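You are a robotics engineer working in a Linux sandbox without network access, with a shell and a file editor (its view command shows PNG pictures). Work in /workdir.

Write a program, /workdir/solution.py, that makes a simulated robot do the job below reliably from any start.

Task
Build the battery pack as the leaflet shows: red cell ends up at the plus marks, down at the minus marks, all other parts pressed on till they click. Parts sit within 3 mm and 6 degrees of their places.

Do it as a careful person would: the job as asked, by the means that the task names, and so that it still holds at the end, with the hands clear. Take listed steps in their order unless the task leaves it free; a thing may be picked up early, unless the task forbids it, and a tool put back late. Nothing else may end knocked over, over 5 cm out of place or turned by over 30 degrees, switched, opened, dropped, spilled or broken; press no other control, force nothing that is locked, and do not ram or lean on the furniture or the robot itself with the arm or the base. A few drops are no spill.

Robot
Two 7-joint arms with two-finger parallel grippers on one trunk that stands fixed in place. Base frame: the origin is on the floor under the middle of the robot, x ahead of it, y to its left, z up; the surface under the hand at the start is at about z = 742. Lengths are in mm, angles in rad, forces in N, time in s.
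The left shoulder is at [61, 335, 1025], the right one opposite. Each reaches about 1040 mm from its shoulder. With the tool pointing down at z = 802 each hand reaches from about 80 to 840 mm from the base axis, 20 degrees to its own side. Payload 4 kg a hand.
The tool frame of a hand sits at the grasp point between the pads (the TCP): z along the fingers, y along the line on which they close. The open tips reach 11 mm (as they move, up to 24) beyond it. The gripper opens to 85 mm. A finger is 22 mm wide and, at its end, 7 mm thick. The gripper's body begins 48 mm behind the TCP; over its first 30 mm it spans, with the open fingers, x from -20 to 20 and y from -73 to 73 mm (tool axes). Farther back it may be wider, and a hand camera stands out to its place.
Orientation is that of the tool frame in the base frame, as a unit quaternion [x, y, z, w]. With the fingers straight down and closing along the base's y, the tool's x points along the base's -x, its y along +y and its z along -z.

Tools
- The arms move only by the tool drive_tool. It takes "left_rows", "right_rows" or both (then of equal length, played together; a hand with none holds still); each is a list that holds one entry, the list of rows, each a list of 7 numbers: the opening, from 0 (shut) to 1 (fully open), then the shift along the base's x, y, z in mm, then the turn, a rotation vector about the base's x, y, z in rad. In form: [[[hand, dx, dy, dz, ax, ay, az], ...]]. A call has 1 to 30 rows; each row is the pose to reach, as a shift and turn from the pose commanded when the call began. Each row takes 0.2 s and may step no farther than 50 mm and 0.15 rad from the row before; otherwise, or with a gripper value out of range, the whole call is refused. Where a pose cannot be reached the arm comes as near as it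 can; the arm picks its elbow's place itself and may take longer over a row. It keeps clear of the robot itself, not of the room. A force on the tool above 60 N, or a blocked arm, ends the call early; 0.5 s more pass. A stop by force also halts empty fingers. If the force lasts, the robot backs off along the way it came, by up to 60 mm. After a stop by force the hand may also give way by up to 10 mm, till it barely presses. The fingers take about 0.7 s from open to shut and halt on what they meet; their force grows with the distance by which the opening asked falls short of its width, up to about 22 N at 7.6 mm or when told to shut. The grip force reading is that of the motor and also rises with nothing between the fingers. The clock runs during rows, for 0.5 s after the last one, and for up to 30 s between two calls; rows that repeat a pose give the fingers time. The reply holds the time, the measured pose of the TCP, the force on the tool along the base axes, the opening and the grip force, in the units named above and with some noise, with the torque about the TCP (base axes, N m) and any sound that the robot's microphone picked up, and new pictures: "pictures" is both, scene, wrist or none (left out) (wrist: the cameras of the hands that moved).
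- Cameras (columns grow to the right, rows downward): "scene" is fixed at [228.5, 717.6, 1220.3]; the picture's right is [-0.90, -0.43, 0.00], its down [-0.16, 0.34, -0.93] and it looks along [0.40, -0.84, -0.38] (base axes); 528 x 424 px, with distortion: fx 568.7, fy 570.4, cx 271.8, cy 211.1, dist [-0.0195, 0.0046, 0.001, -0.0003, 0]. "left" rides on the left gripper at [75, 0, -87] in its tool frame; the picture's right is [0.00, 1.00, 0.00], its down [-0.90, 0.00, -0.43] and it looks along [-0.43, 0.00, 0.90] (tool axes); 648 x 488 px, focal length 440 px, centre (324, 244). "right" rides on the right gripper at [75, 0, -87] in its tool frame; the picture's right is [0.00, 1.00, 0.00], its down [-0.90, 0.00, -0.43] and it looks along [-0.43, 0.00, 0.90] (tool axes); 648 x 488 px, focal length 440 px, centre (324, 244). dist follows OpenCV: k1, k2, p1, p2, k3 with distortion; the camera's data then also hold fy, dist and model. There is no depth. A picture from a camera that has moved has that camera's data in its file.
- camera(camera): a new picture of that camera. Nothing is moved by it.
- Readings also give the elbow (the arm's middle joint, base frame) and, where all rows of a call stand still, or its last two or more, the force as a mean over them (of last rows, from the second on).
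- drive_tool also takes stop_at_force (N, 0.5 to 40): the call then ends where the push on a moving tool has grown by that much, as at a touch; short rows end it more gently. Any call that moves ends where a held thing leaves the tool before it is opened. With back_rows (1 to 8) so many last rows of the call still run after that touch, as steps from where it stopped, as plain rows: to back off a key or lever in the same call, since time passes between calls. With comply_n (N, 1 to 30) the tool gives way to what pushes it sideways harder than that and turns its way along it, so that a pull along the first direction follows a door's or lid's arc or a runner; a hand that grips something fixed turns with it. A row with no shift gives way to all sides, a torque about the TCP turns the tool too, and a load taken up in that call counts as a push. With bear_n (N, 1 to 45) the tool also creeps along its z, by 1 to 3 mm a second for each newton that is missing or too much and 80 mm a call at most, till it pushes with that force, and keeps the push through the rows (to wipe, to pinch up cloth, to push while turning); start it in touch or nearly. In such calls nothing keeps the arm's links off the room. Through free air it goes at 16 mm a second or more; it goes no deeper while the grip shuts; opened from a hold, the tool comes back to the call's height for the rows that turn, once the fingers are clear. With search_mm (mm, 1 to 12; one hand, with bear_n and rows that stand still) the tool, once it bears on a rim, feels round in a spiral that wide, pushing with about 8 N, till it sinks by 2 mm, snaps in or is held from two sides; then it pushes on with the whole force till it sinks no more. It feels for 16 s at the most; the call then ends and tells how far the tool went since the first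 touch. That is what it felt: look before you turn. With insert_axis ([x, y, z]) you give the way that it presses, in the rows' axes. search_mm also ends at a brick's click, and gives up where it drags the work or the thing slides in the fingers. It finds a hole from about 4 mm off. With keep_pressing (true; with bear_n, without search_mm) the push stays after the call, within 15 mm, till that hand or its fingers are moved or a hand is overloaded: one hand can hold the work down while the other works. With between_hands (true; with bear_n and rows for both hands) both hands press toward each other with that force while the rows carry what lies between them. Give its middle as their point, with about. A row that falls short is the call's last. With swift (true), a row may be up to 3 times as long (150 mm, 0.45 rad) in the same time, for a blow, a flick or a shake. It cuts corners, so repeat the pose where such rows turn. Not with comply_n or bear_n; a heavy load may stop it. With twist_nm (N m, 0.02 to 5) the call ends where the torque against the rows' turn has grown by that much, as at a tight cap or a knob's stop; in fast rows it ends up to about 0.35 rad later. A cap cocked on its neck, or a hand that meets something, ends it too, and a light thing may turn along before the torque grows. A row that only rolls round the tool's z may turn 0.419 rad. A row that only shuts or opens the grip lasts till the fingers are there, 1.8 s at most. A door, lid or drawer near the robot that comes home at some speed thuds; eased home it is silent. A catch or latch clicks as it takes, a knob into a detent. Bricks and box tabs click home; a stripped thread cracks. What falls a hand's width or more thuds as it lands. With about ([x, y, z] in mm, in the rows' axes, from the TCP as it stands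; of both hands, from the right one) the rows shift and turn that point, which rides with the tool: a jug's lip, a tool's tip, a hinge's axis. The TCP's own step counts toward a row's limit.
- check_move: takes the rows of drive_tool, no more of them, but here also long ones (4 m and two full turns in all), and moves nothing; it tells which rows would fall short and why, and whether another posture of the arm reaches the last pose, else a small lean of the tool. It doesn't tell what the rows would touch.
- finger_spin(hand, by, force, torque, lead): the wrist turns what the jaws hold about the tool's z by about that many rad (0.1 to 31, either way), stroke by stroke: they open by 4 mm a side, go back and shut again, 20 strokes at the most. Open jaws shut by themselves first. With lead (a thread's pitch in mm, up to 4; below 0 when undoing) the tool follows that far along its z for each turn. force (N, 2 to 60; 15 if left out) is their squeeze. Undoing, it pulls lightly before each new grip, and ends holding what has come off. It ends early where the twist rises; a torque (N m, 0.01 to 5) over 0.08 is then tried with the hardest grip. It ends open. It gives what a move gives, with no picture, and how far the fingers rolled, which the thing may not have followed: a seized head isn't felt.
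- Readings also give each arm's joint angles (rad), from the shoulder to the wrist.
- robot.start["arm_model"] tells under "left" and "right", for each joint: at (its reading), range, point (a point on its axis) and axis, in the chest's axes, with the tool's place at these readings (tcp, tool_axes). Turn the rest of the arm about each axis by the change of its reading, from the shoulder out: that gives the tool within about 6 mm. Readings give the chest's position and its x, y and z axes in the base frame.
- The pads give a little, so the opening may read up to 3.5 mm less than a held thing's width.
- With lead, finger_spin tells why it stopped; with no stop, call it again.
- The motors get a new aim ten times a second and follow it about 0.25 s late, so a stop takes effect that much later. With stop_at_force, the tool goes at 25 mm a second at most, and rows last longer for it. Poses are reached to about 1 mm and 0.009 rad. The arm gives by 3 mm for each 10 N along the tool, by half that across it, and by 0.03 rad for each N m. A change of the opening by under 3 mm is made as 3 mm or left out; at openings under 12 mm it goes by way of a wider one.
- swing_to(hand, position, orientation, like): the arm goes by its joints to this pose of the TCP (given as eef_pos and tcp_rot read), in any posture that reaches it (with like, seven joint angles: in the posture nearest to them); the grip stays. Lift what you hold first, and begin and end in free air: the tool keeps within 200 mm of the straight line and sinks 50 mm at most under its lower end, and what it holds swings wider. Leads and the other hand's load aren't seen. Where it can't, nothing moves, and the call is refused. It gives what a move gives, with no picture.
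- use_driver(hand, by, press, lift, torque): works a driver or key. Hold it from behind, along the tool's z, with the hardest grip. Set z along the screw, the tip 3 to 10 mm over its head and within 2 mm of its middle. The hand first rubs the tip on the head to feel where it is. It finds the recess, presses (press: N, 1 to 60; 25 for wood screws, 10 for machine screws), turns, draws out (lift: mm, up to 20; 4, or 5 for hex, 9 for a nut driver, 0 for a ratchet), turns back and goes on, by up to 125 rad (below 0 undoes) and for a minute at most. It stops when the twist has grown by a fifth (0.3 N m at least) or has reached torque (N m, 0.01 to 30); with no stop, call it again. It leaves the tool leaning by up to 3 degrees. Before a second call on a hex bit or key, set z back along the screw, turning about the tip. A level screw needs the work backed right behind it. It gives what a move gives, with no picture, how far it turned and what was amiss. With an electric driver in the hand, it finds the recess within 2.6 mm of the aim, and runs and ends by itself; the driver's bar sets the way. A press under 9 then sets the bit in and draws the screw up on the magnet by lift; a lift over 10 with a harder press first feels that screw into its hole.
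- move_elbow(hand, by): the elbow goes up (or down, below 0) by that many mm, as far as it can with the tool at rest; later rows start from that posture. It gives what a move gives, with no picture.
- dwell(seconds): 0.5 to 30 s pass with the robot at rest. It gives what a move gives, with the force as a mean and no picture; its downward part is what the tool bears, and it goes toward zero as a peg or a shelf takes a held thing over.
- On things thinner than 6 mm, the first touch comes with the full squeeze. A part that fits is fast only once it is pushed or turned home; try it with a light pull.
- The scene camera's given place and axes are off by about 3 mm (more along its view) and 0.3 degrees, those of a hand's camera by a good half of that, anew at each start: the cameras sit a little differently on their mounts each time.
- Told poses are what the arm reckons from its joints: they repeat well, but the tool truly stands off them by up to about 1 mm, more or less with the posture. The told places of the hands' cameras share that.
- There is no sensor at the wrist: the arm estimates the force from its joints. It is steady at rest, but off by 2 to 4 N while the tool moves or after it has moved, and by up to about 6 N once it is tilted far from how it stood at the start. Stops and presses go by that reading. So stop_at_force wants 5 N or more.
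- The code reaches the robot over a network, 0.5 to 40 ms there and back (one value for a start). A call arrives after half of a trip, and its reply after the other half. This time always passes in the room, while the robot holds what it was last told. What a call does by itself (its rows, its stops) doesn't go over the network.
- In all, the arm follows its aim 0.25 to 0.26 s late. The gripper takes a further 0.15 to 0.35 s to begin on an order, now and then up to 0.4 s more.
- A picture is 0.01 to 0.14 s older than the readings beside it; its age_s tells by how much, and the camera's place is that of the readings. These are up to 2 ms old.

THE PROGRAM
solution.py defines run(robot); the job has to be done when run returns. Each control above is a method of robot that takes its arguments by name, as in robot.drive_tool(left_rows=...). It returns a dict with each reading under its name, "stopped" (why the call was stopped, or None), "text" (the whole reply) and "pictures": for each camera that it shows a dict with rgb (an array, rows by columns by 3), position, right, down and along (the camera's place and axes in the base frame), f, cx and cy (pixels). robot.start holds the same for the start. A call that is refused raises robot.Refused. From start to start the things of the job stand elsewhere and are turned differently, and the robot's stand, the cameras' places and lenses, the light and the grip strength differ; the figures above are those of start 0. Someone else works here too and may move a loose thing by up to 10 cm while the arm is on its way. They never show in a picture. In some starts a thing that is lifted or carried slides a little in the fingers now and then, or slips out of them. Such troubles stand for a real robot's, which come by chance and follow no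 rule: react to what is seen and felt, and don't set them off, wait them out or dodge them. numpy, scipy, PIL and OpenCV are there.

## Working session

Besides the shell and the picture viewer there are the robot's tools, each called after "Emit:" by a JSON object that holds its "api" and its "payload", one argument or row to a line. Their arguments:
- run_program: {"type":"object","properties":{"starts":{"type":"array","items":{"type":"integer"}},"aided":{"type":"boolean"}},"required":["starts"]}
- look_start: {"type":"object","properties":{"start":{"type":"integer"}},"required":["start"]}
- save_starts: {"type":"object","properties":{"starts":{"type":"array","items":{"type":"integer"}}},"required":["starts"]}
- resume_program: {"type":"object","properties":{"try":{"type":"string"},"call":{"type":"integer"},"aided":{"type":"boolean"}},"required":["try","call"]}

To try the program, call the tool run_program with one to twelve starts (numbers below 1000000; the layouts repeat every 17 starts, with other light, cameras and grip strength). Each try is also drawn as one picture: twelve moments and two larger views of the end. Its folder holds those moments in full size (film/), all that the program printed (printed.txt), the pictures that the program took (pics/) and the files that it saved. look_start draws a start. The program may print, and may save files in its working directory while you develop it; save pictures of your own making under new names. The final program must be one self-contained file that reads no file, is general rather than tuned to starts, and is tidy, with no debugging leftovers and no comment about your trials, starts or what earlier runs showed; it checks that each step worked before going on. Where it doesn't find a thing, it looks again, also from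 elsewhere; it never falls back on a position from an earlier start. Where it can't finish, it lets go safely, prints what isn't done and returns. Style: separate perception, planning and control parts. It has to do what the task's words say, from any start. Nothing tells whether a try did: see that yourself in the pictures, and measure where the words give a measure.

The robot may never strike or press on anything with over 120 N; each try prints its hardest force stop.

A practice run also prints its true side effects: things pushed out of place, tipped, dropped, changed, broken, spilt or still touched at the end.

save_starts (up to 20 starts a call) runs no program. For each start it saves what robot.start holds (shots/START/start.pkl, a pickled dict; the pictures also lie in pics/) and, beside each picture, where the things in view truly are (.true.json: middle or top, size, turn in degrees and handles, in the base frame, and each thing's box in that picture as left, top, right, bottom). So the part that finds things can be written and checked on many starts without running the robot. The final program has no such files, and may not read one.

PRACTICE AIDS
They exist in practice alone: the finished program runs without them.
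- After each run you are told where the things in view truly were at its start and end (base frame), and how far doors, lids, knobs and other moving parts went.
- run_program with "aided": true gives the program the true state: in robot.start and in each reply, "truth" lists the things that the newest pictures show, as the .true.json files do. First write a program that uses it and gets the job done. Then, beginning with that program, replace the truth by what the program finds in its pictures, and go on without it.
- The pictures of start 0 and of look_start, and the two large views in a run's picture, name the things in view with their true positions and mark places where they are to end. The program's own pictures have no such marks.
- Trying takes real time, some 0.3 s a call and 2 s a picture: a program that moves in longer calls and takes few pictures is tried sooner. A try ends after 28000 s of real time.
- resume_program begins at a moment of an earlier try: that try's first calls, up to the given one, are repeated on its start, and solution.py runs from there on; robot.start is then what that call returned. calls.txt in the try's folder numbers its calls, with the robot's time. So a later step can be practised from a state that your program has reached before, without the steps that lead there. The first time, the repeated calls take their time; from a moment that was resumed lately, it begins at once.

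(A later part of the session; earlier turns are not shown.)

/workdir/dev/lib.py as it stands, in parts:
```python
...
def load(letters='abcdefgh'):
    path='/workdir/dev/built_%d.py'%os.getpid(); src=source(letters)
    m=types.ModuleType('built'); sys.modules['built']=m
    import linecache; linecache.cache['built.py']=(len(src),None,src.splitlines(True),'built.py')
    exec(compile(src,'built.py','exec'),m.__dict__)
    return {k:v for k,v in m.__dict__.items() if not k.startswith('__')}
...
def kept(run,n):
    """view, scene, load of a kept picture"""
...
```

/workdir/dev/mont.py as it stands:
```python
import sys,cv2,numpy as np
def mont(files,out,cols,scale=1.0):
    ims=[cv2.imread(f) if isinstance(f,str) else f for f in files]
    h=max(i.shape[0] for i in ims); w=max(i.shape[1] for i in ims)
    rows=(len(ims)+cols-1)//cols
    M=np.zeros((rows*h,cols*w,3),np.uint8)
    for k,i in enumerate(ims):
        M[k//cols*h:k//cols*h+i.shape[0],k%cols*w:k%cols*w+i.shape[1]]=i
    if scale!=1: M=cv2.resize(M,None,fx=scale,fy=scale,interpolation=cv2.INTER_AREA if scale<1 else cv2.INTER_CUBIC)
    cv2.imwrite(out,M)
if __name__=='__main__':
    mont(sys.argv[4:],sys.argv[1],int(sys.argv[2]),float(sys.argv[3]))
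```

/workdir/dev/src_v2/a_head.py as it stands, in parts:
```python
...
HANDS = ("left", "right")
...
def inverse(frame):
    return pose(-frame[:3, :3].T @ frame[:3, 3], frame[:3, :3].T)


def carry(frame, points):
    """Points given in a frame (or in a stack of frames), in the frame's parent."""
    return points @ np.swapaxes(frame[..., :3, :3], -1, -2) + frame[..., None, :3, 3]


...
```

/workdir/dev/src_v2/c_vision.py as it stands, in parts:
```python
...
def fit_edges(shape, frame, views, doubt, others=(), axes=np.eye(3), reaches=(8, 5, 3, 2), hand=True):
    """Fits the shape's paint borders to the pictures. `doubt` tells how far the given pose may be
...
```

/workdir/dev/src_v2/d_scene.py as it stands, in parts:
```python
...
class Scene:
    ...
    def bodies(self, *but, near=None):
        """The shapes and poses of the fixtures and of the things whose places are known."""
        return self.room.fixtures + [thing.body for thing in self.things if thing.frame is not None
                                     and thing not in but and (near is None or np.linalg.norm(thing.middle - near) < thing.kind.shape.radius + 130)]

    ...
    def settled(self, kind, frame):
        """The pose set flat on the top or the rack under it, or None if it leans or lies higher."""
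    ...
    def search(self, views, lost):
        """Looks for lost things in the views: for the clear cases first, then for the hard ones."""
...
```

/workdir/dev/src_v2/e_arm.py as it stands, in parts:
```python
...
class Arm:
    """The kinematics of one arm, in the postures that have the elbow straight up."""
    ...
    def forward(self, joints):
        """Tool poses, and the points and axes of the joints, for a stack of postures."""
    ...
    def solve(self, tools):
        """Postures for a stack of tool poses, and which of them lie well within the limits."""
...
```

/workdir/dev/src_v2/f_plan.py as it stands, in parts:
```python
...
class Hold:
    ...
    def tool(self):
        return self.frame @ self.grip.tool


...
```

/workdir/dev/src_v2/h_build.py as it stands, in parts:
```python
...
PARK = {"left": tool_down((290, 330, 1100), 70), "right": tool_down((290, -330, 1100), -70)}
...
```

View /workdir/dev/m1.png

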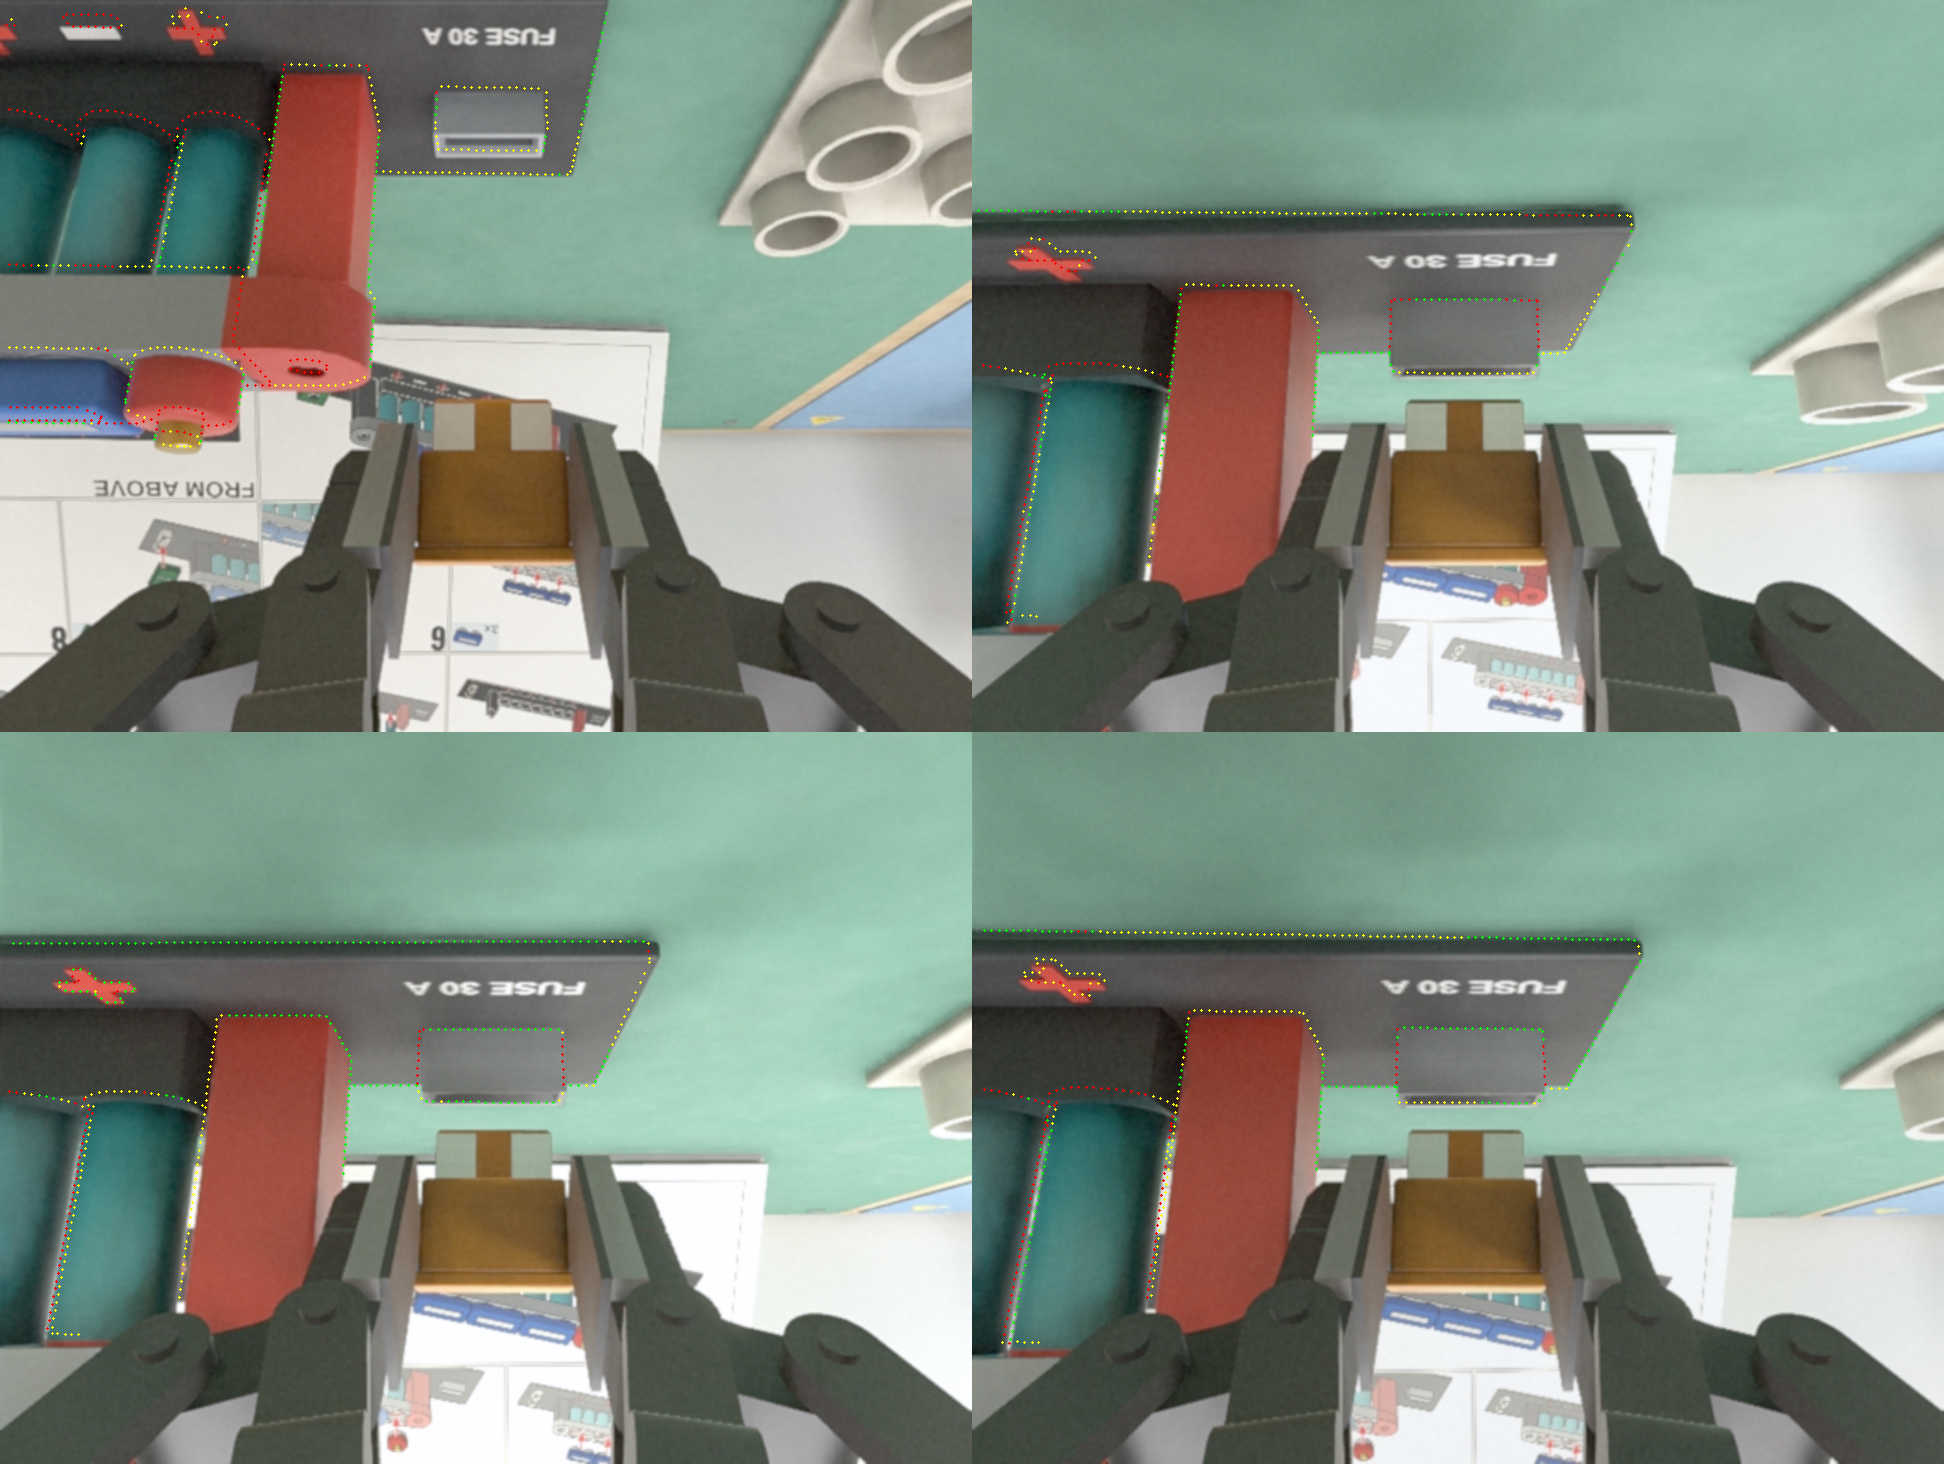

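```bash
cd /workdir && cat > dev/st.py <<'E'
"""python dev/st.py RUN.. : insertion statistics"""
import sys,glob,re,collections
S=collections.defaultdict(list)
for r in sys.argv[1:]:
  for d in sorted(glob.glob(f'/workdir/runs/{r}_start*')):
    cur=None
    for l in open(d+'/log.txt'):
        if l.startswith('PLAN'):
            k=re.search(r'(cell|holder|link|cap|module|fuse)',l).group(1); cur=[d.split('/')[-1],0,0,0,[]]; S[k].append(cur)
        elif l.startswith('VIEW'): v=int(l.split()[1])
        elif l.startswith('ended'): cur[1]+=1; cur[4].append(v)
        elif l.startswith('pushed'): cur[2]+=1
        elif l.startswith('pressed'): cur[3]+=1
for k,v in S.items():
    v=[x for x in v if x[1]]
    print(k,len(v),'tries',dict(collections.Counter(x[1] for x in v)),'pushed',sum(x[2] for x in v),'pressed',sum(x[3] for x in v),[(x[0],x[4]) for x in v if x[1]>1 or x[3]])
E
python dev/st.py 022 030
cat > dev/zb.py <<'E'
from lib import *
import re
rows=[]
for s in (0,4,7,9,10,11):
    run=f'030_start{s}'; L=open(f'/workdir/runs/{run}/log.txt').read().split('VIEW ')[1:]
    for blk in L:
        n=int(blk.split()[0])
        if 'in hand' not in blk or 'track base' not in blk or 'ended' not in blk: continue
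        v,sc,ld=kept(run,n); D=pickle.load(open(f'/workdir/runs/{run}/view{n:03d}.pkl','rb'))
        tr=[t for t in D['truth'] or [] if 'base' in t['name']]
        b=sc.base; others=sc.bodies(b,near=b.middle)+[(ld[0].shape,v.tool@ld[1])]
        flat=sc.settled(b.kind,b.frame); out=[]
        seat=(v.tool@ld[1])[:3,3]; loc=np.r_[(inverse(flat)@np.r_[seat,1])[0],0,20]
        for dz,dt in ((0.3,0.004),(0.7,0.004),(1.2,0.006)):
            fit=fit_edges(b.kind.shape,flat,[v],[3,3,dz,dt,dt,4/b.kind.shape.radius],others)
            out+=[fit.found,*(carry(fit.frame,loc[None])[0]-carry(flat,loc[None])[0])]
        ang=np.degrees(np.arccos(-v.axes[2,2]))
        rows.append([s,n,ang]+out)
        if ang>40 or ld[0].name in('fuse',): print(s,n,ld[0].name,'%.0f'%ang,np.array(out))
R=np.array(rows); np.save('/workdir/dev/zb.npy',R)
for lo,hi in ((0,30),(30,50),(50,90)):
    m=(R[:,2]>lo)&(R[:,2]<=hi); print(lo,hi,m.sum(),'mean',R[m,3:].mean(0),'\n   sd',R[m,3:].std(0))
E
python dev/zb.py
```

```text
cell 84 tries {1: 80, 4: 1, 2: 2, 3: 1} pushed 0 pressed 0 [('022_start2', [23, 24, 25, 26]), ('022_start8', [25, 26]), ('030_start11', [3, 4]), ('030_start9', [29, 30, 31])]
holder 11 tries {1: 11} pushed 10 pressed 0 []
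link 33 tries {1: 33} pushed 24 pressed 0 []
cap 11 tries {3: 3, 1: 8} pushed 0 pressed 0 [('022_start1', [47, 48, 49]), ('030_start11', [51, 52, 53]), ('030_start9', [51, 52, 53])]
module 11 tries {1: 11} pushed 11 pressed 0 []
fuse 13 tries {1: 10, 4: 1, 2: 1, 3: 1} pushed 11 pressed 1 [('022_start6', [60, 61, 62, 63]), ('022_start8', [67, 68]), ('030_start7', [69, 70, 71])]
0 59 fuse 23 [ 0.59  0.14  1.1   0.38  0.56  0.01  1.07  0.68  0.55 -0.03  1.06  0.85]
4 22 cell 72 [ 0.46 -0.67 -1.1   0.75  0.45 -0.83 -1.12  1.08  0.46 -0.92 -1.16  1.13]
7 60 fuse 71 [ 0.38  0.73 -0.08  1.79  0.43  0.41  0.15  2.04  0.46  0.08  0.31  2.07]
7 69 fuse 73 [ 0.53 -0.49 -0.29  2.34  0.63 -1.2   0.25  2.81  0.63 -1.3   0.38  2.83]
7 70 fuse 73 [ 0.52 -0.47  0.39  2.7   0.54 -0.75  0.83  2.87  0.55 -0.77  1.02  2.84]
7 71 fuse 73 [ 0.38  0.21  1.08  2.47  0.59 -0.45  0.95  3.12  0.58 -0.42  1.02  3.09]
9 51 cap 51 [ 0.74  0.05  0.42  1.01  0.78 -0.49  0.58  2.11  0.8  -0.54  0.59  2.17]
9 52 cap 53 [ 0.76 -0.04 -0.01  0.95  0.78 -0.5   0.13  1.81  0.81 -0.56  0.14  1.91]
9 53 cap 48 [ 0.72  0.35  0.14  0.98  0.8  -0.21  0.28  2.11  0.79 -0.3   0.31  2.25]
9 63 fuse 73 [0.46 0.24 0.18 0.8  0.56 0.11 0.73 1.11 0.58 0.06 0.99 1.13]
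10 57 fuse 73 [ 0.47 -0.8   1.09  0.18  0.48 -0.8   1.13  0.19  0.48 -0.68  1.18  0.18]
11 52 cap 41 [ 0.73 -0.1   0.1   0.88  0.82 -0.83  0.14  2.86  0.85 -0.92  0.15  3.05]
11 65 fuse 74 [ 0.56  0.19  0.94  1.94  0.57 -0.18  1.45  2.15  0.59 -0.43  1.27  2.06]
0 30 70 mean [ 0.8   0.06  0.    0.96  0.83 -0.03 -0.01  1.7   0.84 -0.04 -0.02  1.89] 
   sd [0.11 0.32 0.31 0.63 0.09 0.31 0.3  0.81 0.08 0.34 0.31 0.85]
30 50 6 mean [ 0.72  0.18 -0.07  0.78  0.82 -0.26  0.04  2.29  0.83 -0.33  0.07  2.45] 
   sd [0.09 0.18 0.17 0.13 0.02 0.35 0.2  0.53 0.02 0.39 0.21 0.57]
50 90 10 mean [ 0.53 -0.11  0.26  1.49  0.58 -0.47  0.51  1.93  0.59 -0.55  0.58  1.94] 
   sd [0.12 0.46 0.65 0.82 0.12 0.45 0.68 0.87 0.12 0.4  0.69 0.86]
```

```bash
cd /workdir
cat > dev/pk.py <<'E'
from lib import *
v,sc,ld=kept('030_start4',29)
arms={h:Arm(sc.start,h) for h in HANDS}
def pts(h,j):
    T,P,_=arms[h].forward(np.array([j])); return np.vstack([P[0,[1,3,5]],T[0,:3,3]])
for h in HANDS: print(h,'park',arms[h].solve(PARK[h][None])[0][0],'\n',pts(h,arms[h].solve(PARK[h][None])[0][0]))
def dist(h,j):
    o=HANDS[h=='left']; A=pts(h,j); B=pts(o,arms[o].solve(PARK[o][None])[0][0])
    a=np.vstack([np.linspace(A[i],A[i+1],20) for i in range(3)]); b=np.vstack([np.linspace(B[i],B[i+1],20) for i in range(3)])
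    d=np.linalg.norm(a[:,None]-b,axis=-1); k=np.unravel_index(d.argmin(),d.shape); return d.min().round(),k,A[1:].round().tolist()
for h,j,t in [('left',[1.026,1.031,-0.028,0.798,0.332,1.358,1.642],'ok'),('left',[1.09,1.04,-0.02,0.79,0.41,1.31,1.64],'no'),('left',[1.41,1.12,0,0.75,0.83,1.06,1.65],'no'),
  ('right',[1.119,0.787,-0.03,1.279,0.642,1.367,1.159],'ok'),('right',[1.185,0.77,0,1.285,0.72,1.36,1.08],'?'),('right',[1.25,0.76,0,1.29,0.8,1.35,1.],'no')]:
    print(h,t,dist(h,j))
E
python dev/pk.py; grep -h REFUSED runs/0[23]*/log.txt | sort | uniq | wc -l; ls runs/007_start0 | head -40 | tr '\n' ' '
```

```text
left park [-0.01 -0.2   0.    1.86  0.    1.48  1.93] 
 [[  59.83  335.3  1024.8 ]
 [ -23.12  334.83 1437.26]
 [ 290.03  330.09 1409.55]
 [ 290.1   329.99 1100.05]]
right park [-0.   -0.2  -0.    1.86 -0.    1.48  1.92] 
 [[  60.06 -335.44 1024.8 ]
 [ -23.21 -335.13 1437.23]
 [ 289.97 -329.96 1409.53]
 [ 289.93 -329.77 1100.03]]
left ok (np.float64(139.0), (np.int64(39), np.int64(55)), [[252.0, 24.0, 1241.0], [398.0, -242.0, 1161.0], [472.0, -187.0, 866.0]])
left no (np.float64(99.0), (np.int64(39), np.int64(55)), [[233.0, 11.0, 1238.0], [363.0, -263.0, 1157.0], [468.0, -218.0, 870.0]])
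left no (np.float64(83.0), (np.int64(46), np.int64(59)), [[126.0, -43.0, 1208.0], [168.0, -340.0, 1115.0], [379.0, -398.0, 897.0]])
right ok (np.float64(140.0), (np.int64(39), np.int64(55)), [[195.0, -64.0, 1322.0], [302.0, 191.0, 1173.0], [437.0, 63.0, 926.0]])
right ? (np.float64(132.0), (np.int64(39), np.int64(54)), [[175.0, -61.0, 1327.0], [274.0, 199.0, 1180.0], [440.0, 79.0, 949.0]])
right no (np.float64(131.0), (np.int64(39), np.int64(54)), [[157.0, -57.0, 1330.0], [238.0, 210.0, 1185.0], [432.0, 107.0, 967.0]])
19
calls.txt film film.png pics printed.txt shot001.pkl shot002.pkl shot003.pkl shot004.pkl shot005.pkl shot006.pkl shot007.pkl shot008.pkl shot009.pkl shot010.pkl shot011.pkl shot012.pkl shot013.pkl shot014.pkl shot015.pkl shot016.pkl shot017.pkl shot018.pkl shot019.pkl shot020.pkl shot021.pkl shot022.pkl shot023.pkl shot024.pkl shot025.pkl shot026.pkl shot027.pkl shot028.pkl shot029.pkl shot030.pkl shot031.pkl solution.py 
```

```bash
cd /workdir && python - <<'E'
import pickle,glob,cv2,numpy as np
ims=[]
for f in sorted(glob.glob('runs/007_start0/shot*.pkl')):
    D=pickle.load(open(f,'rb'))
    print(f[-7:-4],D['tag'],end='; ')
    if 'holder' in str(D['tag']): ims.append(cv2.resize(D['pic']['rgb'][...,::-1],(648,488)))
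ims+=[ims[0]*0]*(-len(ims)%3)
cv2.imwrite('dev/m1.png',np.vstack([np.hstack(ims[k:k+3]) for k in range(0,len(ims),3)]))
E
```

```text
001 cal; 002 cal; 003 cal; 004 link hover; 005 link held; 006 link; 007 link; 008 link; 009 link held; 010 cap hover; 011 cap held; 012 cap; 013 cap; 014 cap; 015 cap held; 016 module hover; 017 module held; 018 module; 019 module; 020 module; 021 module held; 022 fuse hover; 023 fuse held; 024 fuse; 025 fuse; 026 fuse; 027 fuse held; 028 holder hover; 029 holder held; 030 holder; 031 holder; 
```

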